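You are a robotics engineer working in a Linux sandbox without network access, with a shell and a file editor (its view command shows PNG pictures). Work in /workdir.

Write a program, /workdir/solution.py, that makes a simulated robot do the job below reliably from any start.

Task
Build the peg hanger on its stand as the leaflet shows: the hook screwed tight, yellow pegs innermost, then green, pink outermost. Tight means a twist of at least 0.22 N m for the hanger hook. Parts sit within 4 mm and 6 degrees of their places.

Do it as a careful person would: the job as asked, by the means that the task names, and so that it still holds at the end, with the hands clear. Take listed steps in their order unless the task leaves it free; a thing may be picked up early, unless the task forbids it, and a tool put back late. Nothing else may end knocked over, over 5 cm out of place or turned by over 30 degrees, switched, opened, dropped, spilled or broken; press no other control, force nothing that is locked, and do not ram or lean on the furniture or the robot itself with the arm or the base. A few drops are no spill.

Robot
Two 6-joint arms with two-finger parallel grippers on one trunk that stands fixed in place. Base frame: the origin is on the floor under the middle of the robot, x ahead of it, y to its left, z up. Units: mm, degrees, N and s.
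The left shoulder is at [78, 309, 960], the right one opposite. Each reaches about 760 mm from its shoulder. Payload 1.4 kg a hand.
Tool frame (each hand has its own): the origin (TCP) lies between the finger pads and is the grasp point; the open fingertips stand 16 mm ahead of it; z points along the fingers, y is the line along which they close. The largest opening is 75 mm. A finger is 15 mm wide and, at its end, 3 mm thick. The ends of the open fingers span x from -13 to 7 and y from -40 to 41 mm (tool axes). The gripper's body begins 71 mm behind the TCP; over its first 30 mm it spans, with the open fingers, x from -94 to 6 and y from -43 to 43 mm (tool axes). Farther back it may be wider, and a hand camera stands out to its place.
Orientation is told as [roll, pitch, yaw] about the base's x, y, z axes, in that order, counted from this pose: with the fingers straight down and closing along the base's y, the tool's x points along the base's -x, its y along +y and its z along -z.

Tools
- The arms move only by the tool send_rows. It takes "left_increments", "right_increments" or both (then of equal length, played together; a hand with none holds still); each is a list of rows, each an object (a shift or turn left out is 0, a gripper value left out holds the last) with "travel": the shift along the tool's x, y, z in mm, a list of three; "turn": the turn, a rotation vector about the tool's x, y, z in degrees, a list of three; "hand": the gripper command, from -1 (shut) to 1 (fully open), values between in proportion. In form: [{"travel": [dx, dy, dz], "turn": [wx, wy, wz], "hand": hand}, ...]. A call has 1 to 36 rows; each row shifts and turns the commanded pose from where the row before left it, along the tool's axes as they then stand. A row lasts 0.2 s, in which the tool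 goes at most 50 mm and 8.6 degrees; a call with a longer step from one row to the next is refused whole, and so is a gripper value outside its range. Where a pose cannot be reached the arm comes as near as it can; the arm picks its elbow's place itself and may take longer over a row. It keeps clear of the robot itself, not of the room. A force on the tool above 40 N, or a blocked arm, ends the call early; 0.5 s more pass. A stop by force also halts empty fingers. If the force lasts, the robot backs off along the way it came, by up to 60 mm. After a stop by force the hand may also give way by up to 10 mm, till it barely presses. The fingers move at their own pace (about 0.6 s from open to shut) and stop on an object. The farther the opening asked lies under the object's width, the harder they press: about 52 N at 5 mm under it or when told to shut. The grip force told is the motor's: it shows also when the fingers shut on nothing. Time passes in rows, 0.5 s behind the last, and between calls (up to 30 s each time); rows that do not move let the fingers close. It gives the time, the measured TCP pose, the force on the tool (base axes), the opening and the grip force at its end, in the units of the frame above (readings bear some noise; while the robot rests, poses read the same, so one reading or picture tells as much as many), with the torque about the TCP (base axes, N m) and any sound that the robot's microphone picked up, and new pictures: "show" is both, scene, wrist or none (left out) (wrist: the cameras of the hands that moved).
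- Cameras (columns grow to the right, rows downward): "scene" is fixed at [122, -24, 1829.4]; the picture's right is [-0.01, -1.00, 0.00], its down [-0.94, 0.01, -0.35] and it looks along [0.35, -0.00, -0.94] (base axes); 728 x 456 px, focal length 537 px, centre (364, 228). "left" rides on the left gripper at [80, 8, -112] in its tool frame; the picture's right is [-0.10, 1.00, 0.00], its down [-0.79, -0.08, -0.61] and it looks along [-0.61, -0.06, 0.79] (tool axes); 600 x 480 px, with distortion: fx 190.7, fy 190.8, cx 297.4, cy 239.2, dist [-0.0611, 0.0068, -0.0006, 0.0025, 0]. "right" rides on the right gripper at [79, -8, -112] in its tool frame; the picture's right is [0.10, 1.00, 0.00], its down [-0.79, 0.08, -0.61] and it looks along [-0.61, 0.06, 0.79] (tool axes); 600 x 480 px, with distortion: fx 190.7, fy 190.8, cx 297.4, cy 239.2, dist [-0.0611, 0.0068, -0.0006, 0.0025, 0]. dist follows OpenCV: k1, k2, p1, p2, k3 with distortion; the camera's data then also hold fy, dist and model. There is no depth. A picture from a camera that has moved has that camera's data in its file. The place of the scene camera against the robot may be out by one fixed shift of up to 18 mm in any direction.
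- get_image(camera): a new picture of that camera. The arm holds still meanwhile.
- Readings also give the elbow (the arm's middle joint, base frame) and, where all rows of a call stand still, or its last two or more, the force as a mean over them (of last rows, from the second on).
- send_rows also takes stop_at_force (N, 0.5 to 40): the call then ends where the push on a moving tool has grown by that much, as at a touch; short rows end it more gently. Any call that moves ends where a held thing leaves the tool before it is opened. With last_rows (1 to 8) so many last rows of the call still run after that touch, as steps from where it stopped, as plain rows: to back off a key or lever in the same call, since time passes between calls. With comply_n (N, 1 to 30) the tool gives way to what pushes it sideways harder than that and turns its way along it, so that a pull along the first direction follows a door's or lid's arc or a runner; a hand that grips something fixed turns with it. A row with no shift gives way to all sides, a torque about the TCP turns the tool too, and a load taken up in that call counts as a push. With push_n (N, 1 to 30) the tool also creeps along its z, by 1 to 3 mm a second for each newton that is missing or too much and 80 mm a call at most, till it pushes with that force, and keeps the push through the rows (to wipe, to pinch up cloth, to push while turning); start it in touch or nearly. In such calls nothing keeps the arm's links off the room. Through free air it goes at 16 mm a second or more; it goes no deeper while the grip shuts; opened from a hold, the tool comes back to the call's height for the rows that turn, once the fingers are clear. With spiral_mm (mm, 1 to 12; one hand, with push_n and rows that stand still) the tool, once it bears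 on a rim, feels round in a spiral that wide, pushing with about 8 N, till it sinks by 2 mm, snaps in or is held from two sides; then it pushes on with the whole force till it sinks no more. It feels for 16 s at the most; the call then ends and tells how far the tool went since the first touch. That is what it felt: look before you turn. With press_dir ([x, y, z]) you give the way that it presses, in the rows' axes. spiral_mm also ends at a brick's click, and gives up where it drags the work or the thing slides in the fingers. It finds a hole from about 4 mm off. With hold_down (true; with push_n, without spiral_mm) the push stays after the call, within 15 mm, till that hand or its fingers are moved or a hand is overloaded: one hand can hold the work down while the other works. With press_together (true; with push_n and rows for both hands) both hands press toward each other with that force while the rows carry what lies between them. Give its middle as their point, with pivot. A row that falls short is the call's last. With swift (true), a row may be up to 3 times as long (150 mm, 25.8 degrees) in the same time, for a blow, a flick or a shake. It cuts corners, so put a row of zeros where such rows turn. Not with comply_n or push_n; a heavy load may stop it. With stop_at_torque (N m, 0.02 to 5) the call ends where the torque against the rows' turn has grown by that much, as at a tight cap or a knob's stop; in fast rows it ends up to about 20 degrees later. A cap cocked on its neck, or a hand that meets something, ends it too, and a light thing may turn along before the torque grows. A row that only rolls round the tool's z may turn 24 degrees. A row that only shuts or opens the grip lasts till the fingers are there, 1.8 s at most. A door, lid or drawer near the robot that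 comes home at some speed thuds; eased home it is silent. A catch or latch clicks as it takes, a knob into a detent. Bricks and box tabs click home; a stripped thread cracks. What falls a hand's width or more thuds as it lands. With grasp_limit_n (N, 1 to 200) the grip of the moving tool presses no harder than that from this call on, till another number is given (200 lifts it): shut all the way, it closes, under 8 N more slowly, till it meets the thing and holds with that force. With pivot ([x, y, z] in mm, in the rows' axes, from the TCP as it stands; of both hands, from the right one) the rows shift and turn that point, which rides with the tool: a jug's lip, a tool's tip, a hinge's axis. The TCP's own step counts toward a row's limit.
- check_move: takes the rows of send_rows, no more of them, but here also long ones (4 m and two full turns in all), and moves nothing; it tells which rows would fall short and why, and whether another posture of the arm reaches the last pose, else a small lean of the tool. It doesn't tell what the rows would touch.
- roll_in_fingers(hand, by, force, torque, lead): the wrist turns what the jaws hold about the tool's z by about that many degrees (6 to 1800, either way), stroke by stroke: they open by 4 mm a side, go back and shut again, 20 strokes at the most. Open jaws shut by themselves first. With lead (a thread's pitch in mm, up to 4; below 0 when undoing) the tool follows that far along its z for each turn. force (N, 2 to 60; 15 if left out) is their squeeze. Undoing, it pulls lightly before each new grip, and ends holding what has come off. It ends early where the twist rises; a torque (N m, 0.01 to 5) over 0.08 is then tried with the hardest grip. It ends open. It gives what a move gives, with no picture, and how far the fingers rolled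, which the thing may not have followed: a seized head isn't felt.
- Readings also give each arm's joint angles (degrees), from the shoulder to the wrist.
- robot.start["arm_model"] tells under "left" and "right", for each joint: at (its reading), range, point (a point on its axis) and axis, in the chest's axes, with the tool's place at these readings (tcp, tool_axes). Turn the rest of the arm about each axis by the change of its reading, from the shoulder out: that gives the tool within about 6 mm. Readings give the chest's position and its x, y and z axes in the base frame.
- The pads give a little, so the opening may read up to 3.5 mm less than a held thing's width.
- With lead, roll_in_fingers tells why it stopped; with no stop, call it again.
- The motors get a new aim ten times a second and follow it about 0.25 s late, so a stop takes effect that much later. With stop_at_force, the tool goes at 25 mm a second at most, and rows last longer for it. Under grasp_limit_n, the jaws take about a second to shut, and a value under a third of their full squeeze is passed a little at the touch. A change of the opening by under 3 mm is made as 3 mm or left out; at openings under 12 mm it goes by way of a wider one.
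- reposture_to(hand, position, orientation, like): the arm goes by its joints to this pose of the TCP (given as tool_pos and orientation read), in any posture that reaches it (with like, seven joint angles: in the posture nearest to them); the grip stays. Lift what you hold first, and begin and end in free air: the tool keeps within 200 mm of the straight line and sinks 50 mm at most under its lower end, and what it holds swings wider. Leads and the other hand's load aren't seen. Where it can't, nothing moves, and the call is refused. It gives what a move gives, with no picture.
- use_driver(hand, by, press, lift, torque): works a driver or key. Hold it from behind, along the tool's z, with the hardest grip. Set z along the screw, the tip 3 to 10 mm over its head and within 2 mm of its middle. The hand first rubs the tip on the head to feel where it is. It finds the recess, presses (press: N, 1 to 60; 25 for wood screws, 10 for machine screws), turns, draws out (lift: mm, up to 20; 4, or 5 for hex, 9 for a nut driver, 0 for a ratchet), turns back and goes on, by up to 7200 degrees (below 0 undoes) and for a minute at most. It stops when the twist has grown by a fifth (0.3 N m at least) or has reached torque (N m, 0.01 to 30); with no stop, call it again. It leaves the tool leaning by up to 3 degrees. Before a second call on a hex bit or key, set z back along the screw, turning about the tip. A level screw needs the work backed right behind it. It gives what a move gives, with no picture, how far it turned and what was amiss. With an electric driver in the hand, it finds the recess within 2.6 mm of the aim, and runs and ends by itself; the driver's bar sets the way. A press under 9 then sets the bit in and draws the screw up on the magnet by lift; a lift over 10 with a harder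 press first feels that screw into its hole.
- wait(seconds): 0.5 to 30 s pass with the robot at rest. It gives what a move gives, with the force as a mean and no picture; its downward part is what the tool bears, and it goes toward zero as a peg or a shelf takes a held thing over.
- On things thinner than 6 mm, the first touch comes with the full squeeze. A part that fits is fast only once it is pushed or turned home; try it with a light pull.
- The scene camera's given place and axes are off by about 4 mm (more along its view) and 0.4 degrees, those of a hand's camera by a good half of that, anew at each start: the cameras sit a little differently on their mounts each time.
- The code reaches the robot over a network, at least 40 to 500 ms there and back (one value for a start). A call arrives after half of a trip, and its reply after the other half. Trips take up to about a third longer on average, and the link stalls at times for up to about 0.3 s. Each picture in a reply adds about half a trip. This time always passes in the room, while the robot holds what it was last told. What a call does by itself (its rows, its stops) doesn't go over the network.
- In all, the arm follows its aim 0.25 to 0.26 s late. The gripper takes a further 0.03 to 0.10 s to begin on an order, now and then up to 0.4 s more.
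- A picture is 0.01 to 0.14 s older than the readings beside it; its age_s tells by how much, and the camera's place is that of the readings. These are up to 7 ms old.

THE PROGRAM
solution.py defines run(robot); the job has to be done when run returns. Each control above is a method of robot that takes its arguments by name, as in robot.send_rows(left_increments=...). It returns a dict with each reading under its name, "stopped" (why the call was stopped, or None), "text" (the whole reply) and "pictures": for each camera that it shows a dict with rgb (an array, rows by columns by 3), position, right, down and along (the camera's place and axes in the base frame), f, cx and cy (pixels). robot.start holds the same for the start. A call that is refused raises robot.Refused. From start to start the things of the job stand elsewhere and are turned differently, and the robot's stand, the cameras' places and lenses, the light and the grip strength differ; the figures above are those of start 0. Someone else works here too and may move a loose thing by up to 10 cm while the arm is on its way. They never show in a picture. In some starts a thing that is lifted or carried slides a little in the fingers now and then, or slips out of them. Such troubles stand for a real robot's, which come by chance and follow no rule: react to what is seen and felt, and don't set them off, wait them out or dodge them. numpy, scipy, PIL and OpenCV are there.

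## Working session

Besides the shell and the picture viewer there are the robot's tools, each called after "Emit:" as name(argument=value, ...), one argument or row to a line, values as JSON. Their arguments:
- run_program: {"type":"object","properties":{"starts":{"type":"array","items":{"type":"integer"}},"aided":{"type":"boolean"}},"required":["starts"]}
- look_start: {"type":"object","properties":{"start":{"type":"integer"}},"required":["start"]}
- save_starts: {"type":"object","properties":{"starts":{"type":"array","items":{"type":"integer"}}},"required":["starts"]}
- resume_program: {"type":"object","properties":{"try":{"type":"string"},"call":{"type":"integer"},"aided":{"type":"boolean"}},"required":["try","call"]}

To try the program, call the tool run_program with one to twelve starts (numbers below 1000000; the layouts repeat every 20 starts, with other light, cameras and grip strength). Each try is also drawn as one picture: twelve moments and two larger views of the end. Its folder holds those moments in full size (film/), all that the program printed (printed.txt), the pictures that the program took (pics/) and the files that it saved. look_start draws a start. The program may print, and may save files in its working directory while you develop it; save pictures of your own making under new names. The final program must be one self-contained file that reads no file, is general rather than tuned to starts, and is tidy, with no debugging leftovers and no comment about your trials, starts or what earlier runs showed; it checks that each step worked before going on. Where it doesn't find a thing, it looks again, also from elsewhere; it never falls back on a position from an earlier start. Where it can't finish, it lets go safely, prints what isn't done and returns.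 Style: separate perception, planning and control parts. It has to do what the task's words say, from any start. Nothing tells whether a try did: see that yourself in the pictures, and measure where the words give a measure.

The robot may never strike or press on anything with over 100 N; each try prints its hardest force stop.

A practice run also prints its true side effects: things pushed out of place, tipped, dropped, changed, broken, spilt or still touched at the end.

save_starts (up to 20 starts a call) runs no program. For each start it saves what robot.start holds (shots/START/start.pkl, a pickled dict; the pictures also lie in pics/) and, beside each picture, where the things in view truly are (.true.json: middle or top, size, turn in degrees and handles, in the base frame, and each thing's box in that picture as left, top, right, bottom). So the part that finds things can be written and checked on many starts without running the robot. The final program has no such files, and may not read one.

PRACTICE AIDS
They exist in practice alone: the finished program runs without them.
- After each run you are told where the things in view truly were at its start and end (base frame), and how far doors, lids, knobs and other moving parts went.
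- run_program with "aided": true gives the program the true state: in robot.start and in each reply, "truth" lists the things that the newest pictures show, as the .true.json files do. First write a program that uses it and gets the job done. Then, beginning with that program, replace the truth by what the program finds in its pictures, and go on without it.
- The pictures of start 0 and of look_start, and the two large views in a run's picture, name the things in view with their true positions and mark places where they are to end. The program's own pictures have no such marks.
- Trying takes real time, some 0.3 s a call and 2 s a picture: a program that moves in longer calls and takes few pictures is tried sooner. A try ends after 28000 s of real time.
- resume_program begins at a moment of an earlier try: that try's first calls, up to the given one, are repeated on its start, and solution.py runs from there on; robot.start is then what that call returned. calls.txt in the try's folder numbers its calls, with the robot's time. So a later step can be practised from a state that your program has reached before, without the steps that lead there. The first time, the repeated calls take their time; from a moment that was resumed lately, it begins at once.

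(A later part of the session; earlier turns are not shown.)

```bash
cd /workdir && ls && wc -l src/*.py && cat src/e_planning.py
```

```text
bak
dev
log.txt
pics
runs
shots
solution.py
src
src_025
src_026
src_027
src_bak1
start0
v
   316 src/a_geometry.py
   132 src/b_parts.py
   311 src/c_perception.py
   384 src/d_world.py
   385 src/e_planning.py
   171 src/f_control.py
   554 src/g_job.py
  2253 total


# ======================================================================================
# Planning
# ======================================================================================

FULL_OPENING = 75.0
JOINT_MARGIN = 3.5


@dataclass(eq=False)
class Grasp:
    """The tool's pose in a part's frame, the part's width there, and how good a hold that is.

    The plain grasps are a thinner set for searches over many places.
    """
    tool: np.ndarray
    width: float
    worth: float
    plain: bool = False

    @property
    def opening(self):
        return min(FULL_OPENING, self.width + (20 if self.width > 30 else 13))


def pinches(point, width, worth, bites, yaws, plain=True, tilts=range(-180, 180, 5)):
    """Grasps that close on a point across the part's z; a bite is how far the tips reach past it."""
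    return [Grasp(at(*point, yaw + half) @ pose(rot((180 - tilt) * Y)) @ at(1 + 0.15 * (bite - 4), 0, bite - 16),
                  width, worth + 0.06 * bite, plain and tilt % 10 in (0, 4) and bite == bites[0])
            for yaw, half, tilt, bite in itertools.product(yaws, (0, 180), tilts, bites)]


def dipped(grasp, depth):
    """The grasp moved along the part's z until the fingertips reach so far below its origin."""
    tips = apply(grasp.tool, np.array([(x, 0, z) for x, z, _ in FINGER_TIP[:2]]))
    return Grasp(shifted(grasp.tool, (-depth - tips[:, 2].min()) * Z), grasp.width, grasp.worth, grasp.plain)


def eye_grasps(tilts):
    """Grasps across the hook's eye and on its faces."""
    return pinches((0, 0, HOOK_EYE), 44, 1, (12,), [90], tilts=tilts) + pinches((0, 0, HOOK_EYE - 2), 7.5, 1, (16,), [0], tilts=tilts)


def part_grasps():
    hub = [grasp for yaw in (0, 90) for x in (-14, 0, 14)
           for grasp in pinches(rot(yaw * Z) @ (x, 0, 18), 52, 1 - abs(x) / 30, (10,), [yaw], x == 0)]
    hub += pinches((0, 0, STUD_TOP - 9), 9.4, -1, (8,), range(0, 180, 30))
    hub += pinches((0, 0, STUD_TOP - 4), 9.4, -1.5, (4, 7), range(0, 180, 10), tilts=range(54, 72, 2))
    arm = [grasp for x in (-64, -57, -50, -43) for grasp in pinches((x, 0, -4), 19.7, 1, (7, 4, 11), [0], x == -57)]
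    arm += pinches((RINGS[0], 0, -4), 29.8, 0.2, (7, 9), [0])
    arm += pinches((RINGS[0], 0, -4), 29.8, -0.1, (7, 9), (-20, -10, 10, 20), tilts=range(-40, 41, 5))
    hook = eye_grasps(range(-60, 61, 5)) + pinches((0, 0, HOOK_EYE), 44, 0, (3,), [90], tilts=range(-110, 111, 5))
    hook += [grasp for x in both(18) for grasp in pinches((x, 0, HOOK_EYE + 4), 7.5, -1, (6,), [0], tilts=(60, 64))]
    hook += [grasp for skew in (-30, -15, 15, 30) for grasp in
             pinches((0, 0, HOOK_EYE + 2), 45.3 - abs(skew) / 12, -1 - abs(skew) / 20, (4 + abs(skew) / 3,), [90 + skew], tilts=(60, 64))]
    peg = [dipped(grasp, depth) for yaw in range(0, 180, 15) for depth in (8, 7)
           for grasp in pinches((0, 0, 0), 22.2, depth / 4 - 1, (5,), [yaw], yaw % 30 == 0 and depth == 8, range(-110, 111, 5))]
    return {HUB: hub, ARM: arm, HOOK: hook, PEG: peg}


def round_spans(z, width):
    return [(z * Z, rot(yaw * Z) @ X, width) for yaw in range(0, 180, 15)]


GRASPS, TURNING_GRASPS = part_grasps(), eye_grasps([50])
# Where the fingers can close on a part however it lies: a point, the direction across and the width there.
SPANS = {HUB: [(14 * Z, across, 52) for across in (X, Y)],
         ARM: [((x, 0, -4.6), Y, 19.7 if x < RINGS[0] else 29.8) for x in (-52, *RINGS)]
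         + [((x, 0, -4.6), Z, ARM_THICK) for x in (-45, 0, 40)],
         HOOK: round_spans(2.4, 52) + [(HOOK_EYE * Z, X, 44), (HOOK_EYE * Z, Y, 7.5)],
         PEG: round_spans(-1, 22.2) + round_spans(-6, 22.2) + [(-74 * Z, X, 8), (-74 * Z, Y, 11)]}


def scoops(part, place):
    """Grasps from above for a part that lies anyhow, with the fingertips just clear of what it lies on."""
    floor = max(TABLE, apply(place, part.body.corners)[:, 2].min())
    for (point, across, width), side, tilt in itertools.product(SPANS[part], (-1, 1), range(-48, 49, 12)):
        y = side * place[:3, :3] @ across
        if abs(y[2]) < (0.45 if across is Z else 0.3):
            z = rot(tilt * y) @ unit(y[2] * y - Z)
            tool = pose(np.c_[np.cross(y, z), y, z], apply(place, np.array(point))) @ at(1, 0, -9)
            lift = max(0, floor + 2.5 - extent(tool, width + 20, -Z)[0])
            if lift < 7:
                yield Grasp(inverse(place) @ shifted(tool, lift * Z), width, -lift / 10 - 2 * abs(y[2]))


class Obstacles:
    """The table and everything on it, as a cloud of points."""

    def __init__(self, world, bodies=()):
        things = [thing for thing in world.known() if not thing.holder]
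        clouds = [apply(world.pose(thing), thing.part.body.cloud) for thing in things]
        clouds += [apply(place, body.corners) for body, place in bodies]
        self.owners = np.repeat([id(thing) for thing in things] + [0] * len(bodies), [len(cloud) for cloud in clouds])
        self.cloud = np.vstack(clouds)
        self.tree = cKDTree(self.cloud)
        self.slabs = [(thing.part.body, inverse(world.pose(thing))) for thing in things if thing.part in (RACK, LEAFLET)]

    def clearance(self, bodies, horizon=25.0, but=None):
        corners = np.vstack([apply(place, body.corners) for body, place in bodies])
        least = min(horizon, corners[:, 2].min() - TABLE, *(body.distance(apply(back, corners)).min() for body, back in self.slabs))
        for body, place in bodies:
            near = np.array(self.tree.query_ball_point(apply(place, body.centre), body.radius + max(least, 0)), int)
            near = near[self.owners[near] != id(but)]
            if len(near):
                least = min(least, body.distance(apply(inverse(place), self.cloud[near])).min())
        return least

    def elbow_room(self, tool, opening, depth, but, least):
        """A score for the space round the gripper there and on its ways in and out."""
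        shifts = [0 * Z, 0.6 * way_in(tool)] + [share * way_out(depth, tool) for share in (0.5, 1)]
        bodies = [hand_at(shifted(tool, shift), opening) for shift in shifts]
        fingers = self.clearance([body for hand in bodies for body in hand[:2]], 5, but)
        if fingers < least:
            return -np.inf
        rest = self.clearance([body for hand in bodies for body in hand[2:]], 15, but)
        return -np.inf if rest < 5 else (fingers - 5) / 3 + (rest - 15) / 15


def hand_at(tool, opening):
    return [(body, tool @ place) for body, place in gripper(opening)]


@functools.cache
def fits(part, grasp):
    """Whether the fingers can shut on the part there, even if a little off, without meeting it elsewhere first."""
    cloud = apply(inverse(grasp.tool), part.body.cloud)
    cloud = np.vstack([cloud + (x, 0, -1.5) for x in both(2.5)])
    gaps = [body.distance(apply(inverse(place), cloud)).min() for body, place in gripper(grasp.width + 2)]
    return min(gaps[:2]) > 0 and min(gaps[2:]) > 3


def way_in(tools):
    """The shift to where an empty hand waits before a grasp and after it: upward and toward the wrist."""
    return 40 * unit(Z - tools[..., :3, 2])


def way_out(depths, tools):
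    """The shift that lifts a part straight out of a seat so deep, or off the table."""
    depths = np.asarray(depths, float)[..., None]
    return np.where(depths > 0, (depths + 18) * Z, 1.2 * way_in(tools))


def ease(limb, tools, depths):
    """A score for working at these tool poses; minus infinity where the arm cannot."""
    scores, tilt = np.full(tools.shape[:-2], -np.inf, np.float32), np.arccos(np.clip(-tools[..., 2, 2], -1, 1)) / RAD
    down = tilt < 85
    low, high = tools[down], tools[down]
    high[:, :3, 3] += way_out(np.broadcast_to(depths, down.shape)[down], low)
    joints = np.array([limb.rough_joints(low), limb.rough_joints(high)])
    room = limb.linkage.room(joints).min(0) - JOINT_MARGIN
    stretch = np.maximum(Linkage.STRAIGHT_ELBOW + 12 - joints[..., 2].min(0), 0)
    scores[down] = np.where(room > 0, np.minimum(room, 20) / 25 - np.maximum(tilt[down] - 35, 0) / 40 - stretch / 5, -np.inf)
    return scores


def headroom(tools):
    """How far the gripper stays above the table at these poses."""
    corners = np.array([(x, 0, z) for x, z, _ in FINGER_TIP[:2]] + [(102, y, -102) for y in both(25)])
    return (tools[..., 2, :3] @ corners.T).min(-1) + tools[..., 2, 3] - TABLE


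def free_turn(limb, tool, centre):
    """How many degrees the arm can swing the tool clockwise round an upright axis."""
    room = limb.linkage.room(limb.rough_joints(np.array([swung(tool, centre, -angle) for angle in range(130)])))
    return int(np.cumprod(room > 2).sum())


def lookout(limb, point, heading, tilt):
    """A tool pose at this point and heading, tilted about as asked, that the arm can take."""
    tilts = sorted(range(0, 75, 5), key=lambda other: abs(other - tilt))
    tools = at(*point, heading) @ np.array([pose(rot((180 - other) * Y)) for other in tilts])
    return tools[np.minimum(limb.linkage.room(limb.rough_joints(tools)), 2 * JOINT_MARGIN).argmax()]


@dataclass
class Station:
    """A pose that a part has or may get: on the table, or in a seat."""
    seat: Seat
    pose: np.ndarray
    thing: Thing = None

    @property
    def depth(self):
        return self.seat.depth if self.seat else 0


@dataclass
class Carry:
    """One pick and place: which hand takes which thing how, and where it brings it."""
    thing: Thing
    limb: Limb
    grasp: Grasp
    goal: Station
    score: float


class Planner:
    LEG_COST, FAIR = 4.5, -3.3

    def __init__(self, world):
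        self.world = world

    def stations(self, seat):
        return [Station(seat, self.world.pose(seat.base) @ local) for local in seat.poses]

    @staticmethod
    def table_stations(part, obstacles, rests, step, turn):
        """Ways to lay the part on free places of the table."""
        grid = np.stack(np.meshgrid(*map(np.arange, *TABLE_AREA, (40, step)), [TABLE]), -1).reshape(-1, 3)
        stations = []
        for rest, yaw in itertools.product(rests, range(0, 360 // (part.symmetry if rests[1:] == [] else 1), turn)):
            base = at(yaw=yaw) @ rest
            points = apply(base, part.body.core[:25]) + grid[:, None]
            gaps = obstacles.tree.query(points, distance_upper_bound=50)[0].min(1)
            inside = ((points[..., :2] > TABLE_AREA[0] + 20) & (points[..., :2] < TABLE_AREA[1] - 150)).all((1, 2))
            stations += [Station(None, shifted(base, spot)) for spot in grid[(gaps > 40) & inside]]
        return stations

    def resting_place(self, limb, thing):
        """A tool pose that lets a held thing down on the table, far from all else and about as it will lie."""
        obstacles, grip, options = Obstacles(self.world), self.world.grip(thing), []
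        corners = np.vstack([apply(place, body.corners) for body, place in gripper(limb.opening) + [(thing.part.body, grip)]])
        for x, y, tilt in itertools.product(range(400, 640, 40), range(-480, 481, 40), range(-30, 51, 10)):
            tool = at(x, y, 0, np.arctan2(y - limb.linkage.base[1], x - limb.linkage.base[0]) / RAD) @ pose(rot((180 - tilt) * Y))
            tool[2, 3] = TABLE + 3 - apply(tool, corners)[:, 2].min()
            gap = obstacles.tree.query(apply(tool, corners[::9]), distance_upper_bound=90)[0].min()
            flat = max(rest[2, :3] @ (tool @ grip)[2, :3] for rest in thing.part.rests)
            options.append((ease(limb, tool[None], 0)[0] + min(gap, 90) / 20 + 4 * flat, tool))
        return max(options, key=lambda option: option[0])[1]

    def plan(self, things, seat, stopovers=(), grip=None):
        """The first carry on the best way to bring one of the things to the seat, or None.

        It tries a single carry, then ways by the stopovers or the table, then ways that turn the thing over.
        """
        part, obstacles, goals = things[0].part, Obstacles(self.world), self.stations(seat)
        plain = [grasp for grasp in GRASPS[part] if grasp.plain]
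        best = self.search(obstacles, things, goals, [], [] if grip else GRASPS[part], grip)
        if best is None or best.score < self.FAIR:
            stops = [station for other in stopovers for station in self.stations(other)]
            stops = stops or self.table_stations(part, obstacles, part.rests[:1], 40, 15)
            other = self.search(obstacles, things, goals, stops, plain, grip)
            best = max(filter(None, (best, other)), key=lambda carry: carry.score, default=None)
        if best is None:
            stops = [station for other in stopovers for station in self.stations(other)]
            best = self.search(obstacles, things, goals, stops + self.table_stations(part, obstacles, part.rests, 80, 30), plain, grip)
        return best

    def search(self, obstacles, things, goals, stops, grasps, grip):
        """Finds the best chain of carries; the room for the gripper is checked only along chains that look best."""
        starts = [Station(thing.seat, self.world.pose(thing), thing) for thing in things]
        stations, grasps, part = starts + goals + stops, grasps + [grip] * bool(grip), things[0].part
        tools = np.array([station.pose for station in stations])[:, None] @ np.array([grasp.tool for grasp in grasps])
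        depths = np.array([station.depth for station in stations])[:, None]
        holds = list(itertools.product(self.world.limbs.values(), grasps))
        scores = np.hstack([ease(limb, tools, depths) for limb in self.world.limbs.values()])
        gaps = np.array([-3 if grasp is grip else 1.2 for grasp in grasps])
        scores[np.tile(headroom(tools) < gaps, 2)] = -np.inf
        for index, goal in enumerate(goals, len(starts)):
            if goal.seat.screw:
                screwed = swung(tools[index], goal.pose[:3, 3], -goal.seat.screw)
                scores[index] += np.hstack([ease(limb, screwed, goal.depth) for limb in self.world.limbs.values()])
                scores[index, [grasp.worth < 0 for _, grasp in holds]] = -np.inf
        if grip:
            held = np.array([grasp is grip and limb is things[0].holder for limb, grasp in holds])
            scores[0], scores[:, [grasp is grip for _, grasp in holds] & ~held] = np.where(held, 0, -np.inf), -np.inf
        usable = np.flatnonzero(np.isfinite(scores).sum(0) > 1)
        scores, holds = scores[:, usable], [holds[index] for index in usable]
        worths = np.array([grasp.worth - self.LEG_COST for _, grasp in holds], np.float32)
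        best, checked = None, {(0, hold) for hold in range(len(holds)) if grip}
        for trial in range(900 if holds else 0):
            hope, chain = best_chain(scores, worths, len(starts), len(goals), 4 if stops else 1)
            if hope <= (best.score + 0.003 * trial if best else -np.inf):
                break
            for index, hold in set(chain) - checked:
                station, grasp = stations[index], holds[hold][1]
                tool = station.pose @ grasp.tool
                if grasp is not grip and not fits(part, grasp):
                    scores[:, hold] = -np.inf
                    break
                room = obstacles.elbow_room(tool, grasp.opening, station.depth, station.thing,
                                            -3 if grasp is grip and not station.seat else 1.2)
                scores[index, hold] += room
                if index >= len(starts) + len(goals) and room < -0.5:
                    scores[index] -= 0.1
                checked.add((index, hold))
            score = sum(scores[index, hold] + worths[hold] / 2 for index, hold in chain)
            if score > (best.score if best else -np.inf):
                best = Carry(stations[chain[0][0]].thing, *holds[chain[0][1]], stations[chain[1][0]], score)
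        return best

    def route(self, limb, target, opening=None):
        """Joint waypoints from where the arm is to the target that keep clear of everything."""
        held = self.world.held_by(limb)
        other = next(other for other in self.world.limbs.values() if other is not limb)
        obstacles, start = Obstacles(self.world, other.bodies()), limb.joints

        def clearance(joints):
            bodies = limb.bodies(joints, opening)
            if held:
                bodies.append((held.part.body, limb.chain(joints)[0] @ self.world.grip(held)))
            return obstacles.clearance(bodies)

        ends = [(limb.chain(joints)[0][:3, 3], clearance(joints)) for joints in (start, target)]

        def shortfall(waypoints, enough):
            worst = 0
            for joints in RANDOM.permutation(spaced(limb.linkage, [start] + waypoints, 10, 5)):
                position = limb.linkage.forward(joints + limb.bend(joints))[:3, 3]
                wanted = min([22] + [gap - 3 + 0.25 * norm(position - end) for end, gap in ends])
                worst = max(worst, wanted - clearance(joints))
                if worst >= enough:
                    break
            return worst

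        best, least = None, np.inf
        for waypoints in self.detours(limb, start, target):
            short = shortfall(waypoints, least)
            if short < least:
                best, least = waypoints, short
            if least <= 0:
                break
        return best if least < 12 else None

    @staticmethod
    def detours(limb, start, target):
        """Ways from start to target: straight, then ever higher and nearer to the arm's base, then with sidesteps."""
        linkage = limb.linkage

        def over(joints, rise, back, aside=0):
            tool = shifted(linkage.forward(joints), aside)
            inward = unit((linkage.base - tool[:3, 3]) * (1, 1, 0))
            for more in (0, 30, 60, 100):
                tip = rot(0.2 * more * np.cross(Z, inward))
                via = linkage.backward(pose(tip @ tool[:3, :3], tool[:3, 3] + rise * Z + (back + more / 3) * inward))
                if linkage.room(via) > 2:
                    break
            return linkage.within(via, 2)

        yield [target]
        for rise, back in ((30, 0), (70, 0), (30, 80), (110, 0), (70, 80), (160, 40), (20, 160), (110, 160)):
            first, last = over(start, rise, back), over(target, rise, back)
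            yield from ([first, target], [last, target], [first, last, target])
            if back:
                yield [over(start, rise, 0), first, last, over(target, rise, 0), target]
        for _ in range(80):
            (leave, arrive), rise, back = RANDOM.normal(size=(2, 3)) * (35, 35, 0), RANDOM.uniform(30, 160), RANDOM.uniform(0, 100)
            yield [over(start, 0, 0, leave), over(start, rise, back, leave), over(target, rise, back, arrive),
                   over(target, 15, 0, arrive), target]


def spaced(linkage, waypoints, step, turn):
    """Joint angles along the waypoints, so close that the tool moves about a step or a turn between them."""
    path = []
    for start, end in zip(waypoints, waypoints[1:]):
        twists = np.array([linkage.jacobian(start + share * (end - start)) @ (end - start) for share in (0, 0.5, 1)])
        count = int(max(norm(twists[:, :3]).max() / step, norm(twists[:, 3:]).max() / turn)) + 1
        path += list(np.linspace(start, end, count + 1)[1:])
    return path


def best_chain(scores, worths, starts, goals, legs):
    """The best score, and its pairs of station and hold, on the way from a start to a goal in so many legs at most.

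    The rows of scores are the starts, then the goals, then stops on the way; its columns are the holds.
    """
    value, arrivals, departures = np.full(len(scores), -np.inf, np.float32), [], []
    for _ in range(legs):
        value[:starts], value[starts:starts + goals] = -np.inf, 0
        arriving = scores + value[:, None]
        leaving = scores + (arriving.max(0) + worths)
        value = leaving.max(1)
        arrivals.insert(0, arriving)
        departures.insert(0, leaving)
    station, chain = value[:starts].argmax(), []
    for arriving, leaving in zip(arrivals, departures):
        hold = leaving[station].argmax()
        chain.append((station, hold))
        station = arriving[:, hold].argmax()
        chain.append((station, hold))
        if station < starts + goals:
            break
    return value[:starts].max(), chain
```

```bash
cd /workdir && cat src/g_job.py
```

```text
# ======================================================================================
# The job
# ======================================================================================

PARKED = np.array([-55.0, 5, 95, 80, 90, 0])
QUARTERS, ALL_ROUND = range(0, 360, 90), range(0, 360, 15)
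# Where a hand goes to look, told for the left one: x, y, z, heading and tilt.
FIRST_LOOKOUTS = ((370, 250, 960, 0, 35), (450, 330, 930, -50, 30), (400, 110, 910, -15, 40))
MORE_LOOKOUTS = ((560, 300, 930, -10, 40), (520, 170, 1000, -20, 15), (430, 30, 1000, -45, 10), (430, 420, 930, 25, 30))
# The same, from the foot of the stand.
HANGER_LOOKOUTS = ((-110, 40, 200, -10, 35), (-10, 130, 200, -65, 35))
# The torque read includes the joints' friction, so the hook is pulled well past the 0.22 N m that make it tight.
SNUG, TIGHT, AMPLY_TIGHT = 0.2, 0.35, 0.48
# How far the hub can turn either way on its tenon.
HUB_PLAY = 2.6


def peg_seat(base, x, y, z):
    return Seat(base, [at(x, y, z + PEG_HEAD, yaw) for yaw in ALL_ROUND], PEG_LENGTH - PEG_HEAD, -PEG_LENGTH * Z)


@dataclass
class Step:
    """One step of the job: how to tell that it is done, how to work on it, and how many goes it may take."""
    name: str
    done: callable
    work: callable
    goes: int


class Job:
    def __init__(self, robot):
        self.robot, self.world = robot, World(robot.start)
        self.planner = Planner(self.world)
        self.hands = {side: Hand(robot, self.world, side) for side in self.world.limbs}
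        new = self.world.new
        self.leaflet, self.rack, self.stand = new(LEAFLET, "white"), new(RACK, "wood"), new(STAND, "wood", loose=False)
        self.hub, self.hook, self.rails = new(HUB, "white"), new(HOOK, "white"), new(RAILS, "wood")
        self.arms = [new(ARM, "blue") for _ in range(4)]
        self.pegs = [new(PEG, colour) for colour in PEG_COLOURS for _ in range(4)]
        self.holes = [peg_seat(self.rack, x, y, RACK_TOP) for x, y in RACK_HOLES]
        self.tenon = Seat(self.stand, [at(z=POST_TOP, yaw=yaw) for yaw in QUARTERS], TENON_TOP - POST_TOP, np.zeros(3))
        self.sockets = [Seat(self.hub, [at(yaw=yaw) @ at(SOCKET - TONGUE, 0, HUB_TOP + ARM_THICK)],
                             -TONGUE_END - ARM_THICK, np.array([TONGUE, 0, TONGUE_END])) for yaw in QUARTERS]
        self.stud = Seat(self.hub, [at(z=STUD_TOP - 1.5, yaw=yaw) for yaw in ALL_ROUND], 1.5, np.zeros(3), screw=70)
        self.rings = {colour: [peg_seat(arm, x, 0, 0) for arm in self.arms] for colour, x in zip(PEG_COLOURS, RINGS)}
        self.surveyed = self.inspected = self.tight = False
        self.screwed, self.fumbles, self.latest, self.square = 0.0, 0, None, None

    # ---- The leaflet's steps

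    def steps(self):
        def mounting(name, things, seats, spare=()):
            locked = not spare and self.screwed > 150
            return Step(name, lambda: locked or all(map(self.world.filled, seats)), lambda: self.mount(things, seats, spare),
                        10 + 5 * len(seats))

        yield Step("find the parts", lambda: self.surveyed, self.survey, 4)
        yield mounting("put the hub on the stand", [self.hub], [self.tenon])
        yield mounting("put the arms into the hub", self.arms, self.sockets)
        yield Step("check the arms", lambda: self.inspected or self.hook.holder or self.screwed, self.inspect, 8)
        yield mounting("put the hook on the hub", [self.hook], [self.stud])
        yield Step("screw the hook tight", lambda: self.tight, self.tighten, 10)
        for colour in PEG_COLOURS:
            pegs = [peg for peg in self.pegs if peg.colour == colour]
            yield mounting(f"hang the {colour} pegs", pegs, self.rings[colour], self.holes)
        yield Step("check the hanger", lambda: self.inspected, self.inspect, 8)

    def open_steps(self):
        return [step for step in self.steps() if not step.done()]

    def build(self):
        """Works on the first open step, and after a setback gets clear and goes on, until all is done or one will not go."""
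        goes, trouble = collections.Counter(), None
        for step in iter(lambda: next(iter(self.open_steps()), None), None):
            goes[step.name] += 1
            if goes[step.name] > step.goes:
                print(f"Cannot {step.name}: {trouble or 'it does not come right'}.")
                break
            DUMP(f"{step.name.replace(' ', '_')}_{goes[step.name]}")
            trouble = self.attempt(step.work)
        for _ in range(4):
            if not self.attempt(self.finish):
                break
        for step in self.open_steps():
            print("Not done:", step.name)

    def attempt(self, work):
        """Does some work and gives the setback that it met, if any."""
        try:
            self.recover()
            work()
        except (Setback, self.robot.Refused) as setback:
            LOG("SETBACK", setback)
            return setback

    def finish(self):
        for thing in self.things_held():
            self.lay_aside(self.hands[thing.holder.side], thing)
        for hand in self.hands.values():
            self.park(hand)

    def next_seat(self, seats, things):
        """The seat to fill next: opposite a filled one, to keep the hanger level, or else the farthest."""
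        world = self.world
        supply = np.mean([world.pose(thing)[:3, 3] for thing in things if thing.place is not None], axis=0)

        def urgency(seat):
            spot = apply(world.pose(seat.base), seat.poses[0][:3, 3])
            opposite = seats[(seats.index(seat) + 2) % len(seats)]
            return world.occupant(seat) is not None, world.filled(opposite), spot[0] + 0.3 * norm(spot - supply)

        return max((seat for seat in seats if not world.filled(seat)), key=urgency)

    def mount(self, things, seats, spare):
        """Carries one of the things to the next seat or, where no single grasp will do, a stage nearer to it."""
        world = self.world
        carry, held = None, next((thing for thing in self.things_held()), None)
        if not held:
            self.find(things)
            if all(map(world.filled, seats)):
                return
        seat = self.next_seat(seats, things)
        if not held and world.occupant(seat) and not self.inspected:
            return self.inspect()
        if not held:
            free = [world.occupant(seat)] if world.occupant(seat) else [thing for thing in things if thing.seat not in seats]
            carry = self.plan(free, seat, spare)
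            self.pick(carry)
            held = carry.thing
        if not carry or not self.still_possible(carry):
            carry = self.plan([held], seat, spare, Grasp(inverse(world.grip(held)), held.holder.opening + 1, 1.3))
        self.place(carry)

    def things_held(self):
        return [thing for thing in self.world.things if thing.holder]

    def plan(self, things, seat, stopovers, grip=None):
        carry = self.planner.plan(things, seat, [other for other in stopovers if not self.world.occupant(other)], grip)
        if carry is None:
            raise Setback(f"no way to bring the {things[0]} to its place")
        LOG("PLAN", carry.thing, carry.limb.side, carry.score, carry.grasp.width, self.world.pose(carry.thing)[:3, 3], carry.goal.pose[:3, 3], carry.goal.seat is seat, (carry.goal.pose @ carry.grasp.tool)[:3, 2])
        return carry

    def still_possible(self, carry):
        """Whether the thing sits in the fingers about as planned."""
        grip = self.world.grip(carry.thing)
        slip = between(carry.grasp.tool, inverse(grip))
        LOG("grip", slip)
        return norm(slip[:3]) < 4 and norm(slip[3:]) < 5 and np.isfinite(
            ease(carry.limb, (carry.goal.pose @ inverse(grip))[None], carry.goal.depth)[0])

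    def recover(self):
        """Gets both hands into free air; a thing that has given trouble time and again is laid aside."""
        for hand in self.hands.values():
            held = self.world.held_by(hand.limb)
            if held and hand.limb.opening < 3:
                held = self.world.forget(held)
            if hand.refuge is not None:
                if not held:
                    hand.fingers(min(FULL_OPENING, max(hand.limb.opening + 10, 30)))
                hand.withdraw()
            self.fumbles += bool(held)
            if held and self.fumbles > 2:
                self.lay_aside(hand, held)

    # ---- The hook

    def tighten(self):
        """Screws the hook down by quarter turns, with a new grip for each."""
        world, hand = self.world, self.hands["left"]
        for stroke in range(32):
            hook = world.pose(self.hook)
            upright = at(*hook[:3, 3], yaw_of(hook))
            grasp = max(TURNING_GRASPS, key=lambda grasp: free_turn(hand.limb, upright @ grasp.tool, hook[:3, 3]))
            tool = upright @ grasp.tool
            refuge = shifted(tool, 1.4 * way_in(tool))
            if not stroke:
                self.go(hand, refuge, FULL_OPENING)
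                self.look_at_hanger(hand, self.hook)
            hand.refuge = hand.limb.joints_for(refuge)
            hand.glide(tool, 12 if stroke else 8, calming=7)
            hand.correct()
            for attempt in range(3):
                self.look_at_hanger(hand, self.hook)
                tool = pose(upright[:3, :3], world.pose(self.hook)[:3, 3]) @ grasp.tool
                LOG("hook", self.screwed, (inverse(world.pose(self.hub)) @ world.pose(self.hook))[:3, 3], between(hand.tool(), tool), yaw_of(world.pose(self.hub)))
                if norm(between(hand.tool(), tool)[:3]) < 2.2 + 0.5 * attempt:
                    break
                hand.settle(tool, 1.5, 2, tries=2)
            if not hand.grasp(grasp.width):
                raise Setback("the hook was missed by the fingers")
            self.stroke(hand, grasp)
            hand.relax()
            hand.fingers(FULL_OPENING)
            if self.tight:
                return self.retire(hand, self.hook)
        raise Setback("the hook does not come tight")

    def stroke(self, hand, grasp):
        """Turns the hook as far as the arm can swing, or until it is tight."""
        world, before = self.world, hand.tool()
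        centre = world.pose(self.hook)[:3, 3]
        height = apply(inverse(world.pose(self.hub)), centre)[2]
        try:
            hand.turn(centre, -np.clip(free_turn(hand.limb, before, centre) - 12, 2, 95), 2.5, SNUG)
        except Resistance:
            self.tight, self.square = self.pull_tight(hand, centre), world.pose(self.hub) @ at(yaw=HUB_PLAY)
        finally:
            angle = -between(before, hand.tool())[5]
            self.screwed += angle
            hub = world.locate(self.hub)
            local = at(z=max(HOOK_HOME, height - THREAD_PITCH * angle / 360),
                       yaw=yaw_of(inverse(hub[0]) @ hand.tool() @ inverse(grasp.tool)))
            world.put(self.hook, hub[0] @ local, (0.5, 0.5, 0.7, 0.7, 0.7, 3), hub)
            self.hook.seat = self.stud
            LOG("stroke", angle, hand.reply[hand.side + "_torque"], hand.reply[hand.side + "_ft_force"])

    def pull_tight(self, hand, centre):
        """Turns on by small steps while the torque rises; False if it does not, or the arm can go no farther."""
        torques = []
        while len(torques) < 14 and free_turn(hand.limb, hand.tool(), centre) > 3:
            hand.turn(centre, -2, 0)
            torques.append(hand.reply[hand.side + "_torque"][2])
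            LOG("pull", torques[-1], hand.limb.opening)
            if min(torques[-2:]) > TIGHT and (torques[-1] > AMPLY_TIGHT or sum(np.greater(torques, TIGHT)) > 4):
                return True
        return False

    # ---- Looking

    def search(self, view, fallen=False):
        """Hunts a picture for all things whose place is unknown."""
        world = self.world
        for thing in (self.leaflet, self.rack, self.stand):
            world.discover(view, [thing], thing.part.rests)
        for things, seats, rest in (([self.hub], [self.tenon], at()), (self.arms, self.sockets, ON_RAILS), ([self.hook], [self.stud], at())):
            world.discover(view, things, [rest])
            if fallen:
                world.discover(view, things, things[0].part.rests)
            for seat in seats if self.surveyed else ():
                world.expect(view, things, seat)
        world.read_holes(view, self.holes + (sum(self.rings.values(), []) if self.tight else []), self.pegs)
        for colour in PEG_COLOURS if fallen else ():
            world.discover(view, [peg for peg in self.pegs if peg.colour == colour], PEG.rests)

    def overview(self):
        for hand in self.hands.values():
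            self.park(hand)
        return self.world.view("scene", self.robot.get_image(camera="scene")["pictures"]["scene"])

    def visits(self, lookouts, origin=(0, 0, 0)):
        """Brings each hand in turn to each of these places."""
        for side, sign in (("right", -1), ("left", 1)):
            hand = self.hands[side]
            for x, y, z, heading, tilt in lookouts:
                self.go(hand, lookout(hand.limb, np.add(origin, (x, sign * y, z)), sign * heading, tilt), FULL_OPENING)
                yield hand

    def tour(self, lookouts):
        """Hand pictures from these places, in which all that is known is measured."""
        world = self.world
        for hand in self.visits(lookouts):
            view = hand.view()
            for thing in sorted(world.known(), key=lambda thing: (thing is not self.stand, thing.part is PEG)):
                if norm(world.pose(thing)[:3, 3] - view.told[:3, 3]) < 480 or thing is self.stand:
                    world.measure(view, thing, None if thing.seat in self.holes else KNOCK)
            yield view

    def survey(self):
        world = self.world
        for hand in self.hands.values():
            hand.sweep([PARKED])
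        self.search(self.overview())
        for view in self.tour(FIRST_LOOKOUTS):
            self.search(view)
        self.find([self.stand, self.rack, self.hub, self.hook, *self.arms, *self.pegs])
        self.study_stand(self.hands["left"])
        middle = np.mean([world.pose(arm)[:3, 3] for arm in self.arms], axis=0)
        world.put(self.rails, at(*middle[:2], TABLE, yaw_of(world.pose(self.arms[0]))), RESTING, world.locate(self.arms[0]))
        self.surveyed = True

    def study_stand(self, hand):
        for index, heading in enumerate((-20, -55)):
            self.go(hand, lookout(hand.limb, self.world.pose(self.stand)[:3, 3] + (TENON_TOP + 35) * Z, heading, 35), FULL_OPENING)
            view = hand.view()
            if not self.world.measure(view, self.stand, KNOCK):
                raise Setback("the stand is not where it seemed")
            if not index:
                self.world.square_up(view, self.stand)
            LOG("STAND", self.world.pose(self.stand)[:3, 3], yaw_of(self.world.pose(self.stand)))

    def inspect(self):
        """Looks at the hanger from all sides; a part that no picture shows in its place counts as lost."""
        world, parts = self.world, self.hanger()
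        looks = [self.look_at_hanger(hand, *parts) for hand in self.visits(HANGER_LOOKOUTS, world.pose(self.stand)[:3, 3])]
        for part in parts:
            verdicts = [seen[part] for seen in looks]
            LOG("INSPECT", part, verdicts)
            if part.part is PEG or not self.screwed:
                if False in verdicts and True not in verdicts:
                    self.lose(part, "is no longer in its place")
                if world.stack(part) == [part]:
                    world.judge(part)
        self.inspected = True

    def find(self, things):
        """Looks for those things whose place is unknown, from above and then with each hand."""
        if all(thing.place is not None for thing in things):
            return
        LOG("FIND", [str(thing) for thing in things if thing.place is None])
        for view in itertools.chain([self.overview()], self.tour(MORE_LOOKOUTS), self.tour(FIRST_LOOKOUTS)):
            self.search(view, fallen=True)
            if all(thing.place is not None for thing in things):
                return
        raise Setback(f"the {next(thing for thing in things if thing.place is None)} is nowhere to be seen")

    def look(self, hand, *things, passing=()):
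        """Takes a hand's picture, seeks the stand and these things in it, and measures some others in passing."""
        self.latest, sought = hand.view(), (self.stand, *things)
        things = dict.fromkeys(thing for thing in (*sought, *passing) if thing and thing.place is not None)
        return {thing: self.world.measure(self.latest, thing, KNOCK if thing in sought else None) for thing in things}

    def look_at_hanger(self, hand, *things):
        """The same for the hanger, which sits loosely on the stand and may have rocked, as may its arms."""
        frame = [thing for thing in self.hanger() if thing.part in (HUB, ARM)]
        for thing in frame:
            if thing is self.hub:
                self.world.jostle(thing, (0.1, 0.1, 0.1, 0.7, 0.7, 1))
            else:
                self.world.jostle(thing, (0.05, 0.05, 0.05, 0.1, 0.1, 0.4), TONGUE * X)
        return self.look(hand, *things, passing=frame[::-1])

    def look_at_seat(self, hand, seat, thing=None):
        """The same for a seat and the thing in it, or for a thing on the table."""
        if seat and seat not in self.holes:
            return self.look_at_hanger(hand, seat.base, thing)
        return self.look(hand, seat.base if seat else thing, passing=[thing] + self.nearby(thing) if thing else ())

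    def lose(self, thing, why):
        """Forgets where a thing was, hunts the latest picture for it, and breaks off the step."""
        self.world.forget(thing)
        self.search(self.latest)
        raise Setback(f"the {thing} {why}")

    def nearby(self, thing, count=2):
        place = self.world.pose(thing)[:3, 3]
        others = [other for other in self.world.known(thing, self.leaflet, self.rails) if not other.holder]
        return sorted(others, key=lambda other: norm(self.world.pose(other)[:3, 3] - place))[:count]

    def hanger(self):
        """The parts that are on the stand, the hub first."""
        return self.world.stack(self.stand)[1:]

    # ---- Moving

    def go(self, hand, tool, opening=None):
        for other in self.hands.values():
            if other is not hand:
                self.park(other)
        self.travel(hand, hand.limb.joints_for(tool), opening)

    def travel(self, hand, joints, opening=None):
        waypoints = self.planner.route(hand.limb, joints, opening)
        if waypoints is None:
            raise Setback("no clear way")
        hand.sweep(waypoints, opening)

    def park(self, hand):
        if np.abs(hand.target - PARKED).max() > 3:
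            self.travel(hand, PARKED)

    @staticmethod
    def standoff(tool, thing):
        """Where an empty hand waits before it takes the thing at this pose, and after it lets go."""
        return shifted(tool, way_in(tool) * (1 if thing.part in (PEG, ARM) else 1.4))

    def retire(self, hand, thing):
        hand.refuge = hand.limb.joints_for(self.standoff(hand.tool(), thing))
        hand.withdraw()

    def pick(self, carry):
        world, hand, thing, grasp = self.world, self.hands[carry.limb.side], carry.thing, carry.grasp
        planned, seat = world.pose(thing) @ grasp.tool, thing.seat
        away = way_out(seat.depth if seat else 0, planned)
        self.go(hand, self.standoff(planned, thing), grasp.opening)
        hand.refuge = hand.target
        for attempt in range(5):
            seen = self.look_at_seat(hand, seat, thing)[thing]
            if not attempt and (seen is False or not (seen or seat)):
                self.lose(thing, "is not where it was")
            goal = world.pose(thing) @ grasp.tool
            if seat and thing.part is PEG:
                goal = pose(planned[:3, :3], goal[:3, 3])
            moved, miss = between(planned, goal), between(hand.tool(), goal)
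            LOG("pick", miss, moved)
            if seen is False or norm(moved[:3]) > 8 or norm(moved[3:]) > 8:
                raise Setback(f"the {thing} has moved")
            if not attempt:
                hand.settle(shifted(goal, 5 * Z), 4, 4, tries=1)
            elif norm(miss[:2]) > 1.5 + 0.3 * attempt or abs(miss[2]) > 1 + 0.3 * attempt:
                hand.settle(goal, 1.8, 1.5)
            else:
                break
        if not hand.grasp(grasp.width):
            self.lose(thing, "was missed by the fingers")
        self.fumbles = 0
        place, jacobian = world.locate(thing)
        tool = hand.tool()
        centred = shifted(place, tool[:3, 1] * (tool[:3, 1] @ (tool[:3, 3] - (place @ grasp.tool)[:3, 3])))
        world.put(thing, centred, spread(1.2, 2), (place, jacobian), hand.limb)
        hand.refuge = hand.limb.joints_for(shifted(tool, place[:3, 3] - centred[:3, 3] + away))
        if seat and thing.part is PEG:
            self.draw(hand, thing, place)
        hand.withdraw()
        self.check_grip(hand, thing)

    def draw(self, hand, peg, home):
        """Eases a peg's handles up into its hole; off the middle, they catch under the rim."""
        def lacking(rise):
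            return apply(home, (rise - PEG_HANDLES) * Z) - apply(self.world.pose(peg), -PEG_HANDLES * Z)

        for attempt in range(6):
            hand.glide(shifted(hand.tool(), lacking(12)), 3, calming=4)
            hand.correct()
            LOG("draw", attempt, lacking(12))
            hand.glide(shifted(hand.tool(), lacking(28)), 0.7, calming=3, wobble=1.2 + 0.6 * attempt)
            LOG("draw", attempt, lacking(28), hand.reply[hand.side + "_ft_force"])
            if lacking(23)[2] < 0:
                return
        raise Setback(f"the {peg} does not come out")

    def check_grip(self, hand, thing, seat=None, shift=SLIP):
        self.look_at_seat(hand, seat)
        seen = self.world.measure(self.latest, thing, shift)
        if hand.limb.opening < 3 or seen is False and shift is SLIP:
            raise Setback(f"the {thing} is not in the fingers as it should be")

    def place(self, carry):
        world, hand, thing, seat = self.world, self.hands[carry.limb.side], carry.thing, carry.goal.seat
        if seat:
            local = min(seat.poses, key=lambda local: norm(between(world.pose(seat.base) @ local, carry.goal.pose)))
            self.insert(hand, thing, seat, local)
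            if seat.base in self.arms:
                self.straighten(hand, thing)
        else:
            self.set_down(hand, thing, carry.goal.pose)
        place, jacobian = world.locate(thing)
        world.put(thing, place, spread(1.2, 2), (place, jacobian))
        thing.seat, self.inspected = seat, False
        if seat is self.stud:
            self.screwed = 0.0
            self.stroke(hand, carry.grasp)
        hand.relax()
        hand.fingers(carry.grasp.opening)
        if thing in self.hanger():
            world.jostle(self.hub, (0.3, 0.3, 0.2, 1.5, 1.5, 1))
        self.retire(hand, thing)
        if self.look_at_seat(hand, seat, thing)[thing] is False:
            self.lose(thing, "did not stay where it was put")
        LOG("PLACED", thing, between(carry.goal.pose, world.pose(thing)))
        if seat:
            world.judge(thing)

    def straighten(self, hand, peg):
        """With a peg in its ring for a handle, turns the hanger to the middle of its play on the stand."""
        world = self.world
        askew = np.mean([yaw_of(inverse(self.square @ arm.seat.poses[0]) @ world.pose(arm)) for arm in self.arms if arm.seat])
        LOG("askew", askew)
        if abs(askew) > 0.6:
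            spot, centre = world.pose(peg), world.pose(self.hub)[:3, 3]
            before, shift = hand.tool(), between(spot, swung(spot, centre, -np.clip(askew, -3, 3)))[:3]
            hand.glide(shifted(hand.limb.chain(hand.target)[0], shift), 2, calming=6)
            world.swing(self.hub, -askew * np.clip(between(before, hand.tool())[:3] @ shift / (shift @ shift), 0, 1))

    def set_down(self, hand, thing, goal):
        tool = goal @ inverse(self.world.grip(thing))
        self.go(hand, shifted(tool, 0.7 * way_out(0, tool)))
        hand.refuge = hand.target
        self.check_grip(hand, thing)
        hand.glide(shifted(goal, -2 * Z) @ inverse(self.world.grip(thing)), 4, 1)

    def lay_aside(self, hand, thing):
        """Lets a held thing down on a free part of the table, where it has to be found anew."""
        tool = self.planner.resting_place(hand.limb, thing)
        self.go(hand, shifted(tool, way_in(tool)))
        hand.refuge = hand.target
        hand.glide(tool)
        self.world.forget(thing)
        hand.fingers(FULL_OPENING)
        hand.withdraw()

    def insert(self, hand, thing, seat, local):
        """Lines a held thing up over its seat by sight, and works it in with a light touch."""
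        world, peg = self.world, thing.part is PEG

        def home():
            return world.pose(seat.base) @ local

        def tool_for(place, rise, probe=np.zeros(6)):
            return place @ nudge(at(*seat.tip + rise * Z), probe) @ at(*-seat.tip) @ inverse(world.grip(thing))

        def tip_miss():
            return apply(inverse(home()) @ world.pose(thing), seat.tip) - seat.tip

        def hover(slack):
            for attempt in range(4):
                hand.settle(tool_for(home(), seat.depth + 8), slack, 3.5, apply(home(), seat.tip + (seat.depth + 8) * Z), 2)
                self.check_grip(hand, thing, seat)
                LOG("hover", tip_miss(), between(home(), world.pose(thing))[3:])
                if norm(tip_miss()[:2]) < slack + 0.3 * attempt:
                    break
            return home()

        def sink(aim, rise, stride, probes):
            """Goes down until the tip is no higher than this; where it is held up, goes on with the next probe.

            A ring gives way to a peg, so a peg keeps to its first aim.
            """
            for stall, probe in enumerate(probes):
                before = np.inf
                while tip_miss()[2] < before - 2:
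                    before = tip_miss()[2]
                    tool = tool_for(aim if peg else home(), max(rise, before - stride), probe)
                    hand.glide(tool, stride / 6, (not peg) + stall / 2, 5)
                    self.check_grip(hand, thing, seat, PIVOT)
                    LOG("sink", stall, tip_miss(), between(home(), world.pose(thing))[3:], between(aim, home()))
                    if tip_miss()[2] < rise + (4 if peg else 2.5):
                        return True
            return False

        bearings = rot(np.outer(137 * np.arange(10), Z)) @ X
        spiral = [np.r_[0.6 * np.sqrt(n) * bearing, 0, 0, (0, 0, 2, -2)[n % 4] * (1 + n // 4)] for n, bearing in enumerate(bearings)]
        rocking = (np.r_[tip_miss()[:2], 0, 2.2 * bearing] for bearing in bearings)
        self.go(hand, tool_for(home(), seat.depth + 18))
        hand.refuge = hand.target
        self.check_grip(hand, thing, seat)
        for first in range(0, len(spiral), 2):
            aim = hover({PEG: 2.2, HOOK: 1}.get(thing.part, 1.5))
            if sink(aim, max(seat.depth - (9 if peg else 6), 0), 20 if peg else 16, spiral[first:first + 2]):
                if sink(aim, 0, 14 + seat.depth / 3.5, spiral[:6 if peg else 1]) or not peg and sink(aim, 0, 5, rocking):
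                    return
                break
        raise Setback(f"the {thing} does not go in")


def run(robot):
    Job(robot).build()


def DUMP(*arguments):
    pass
```

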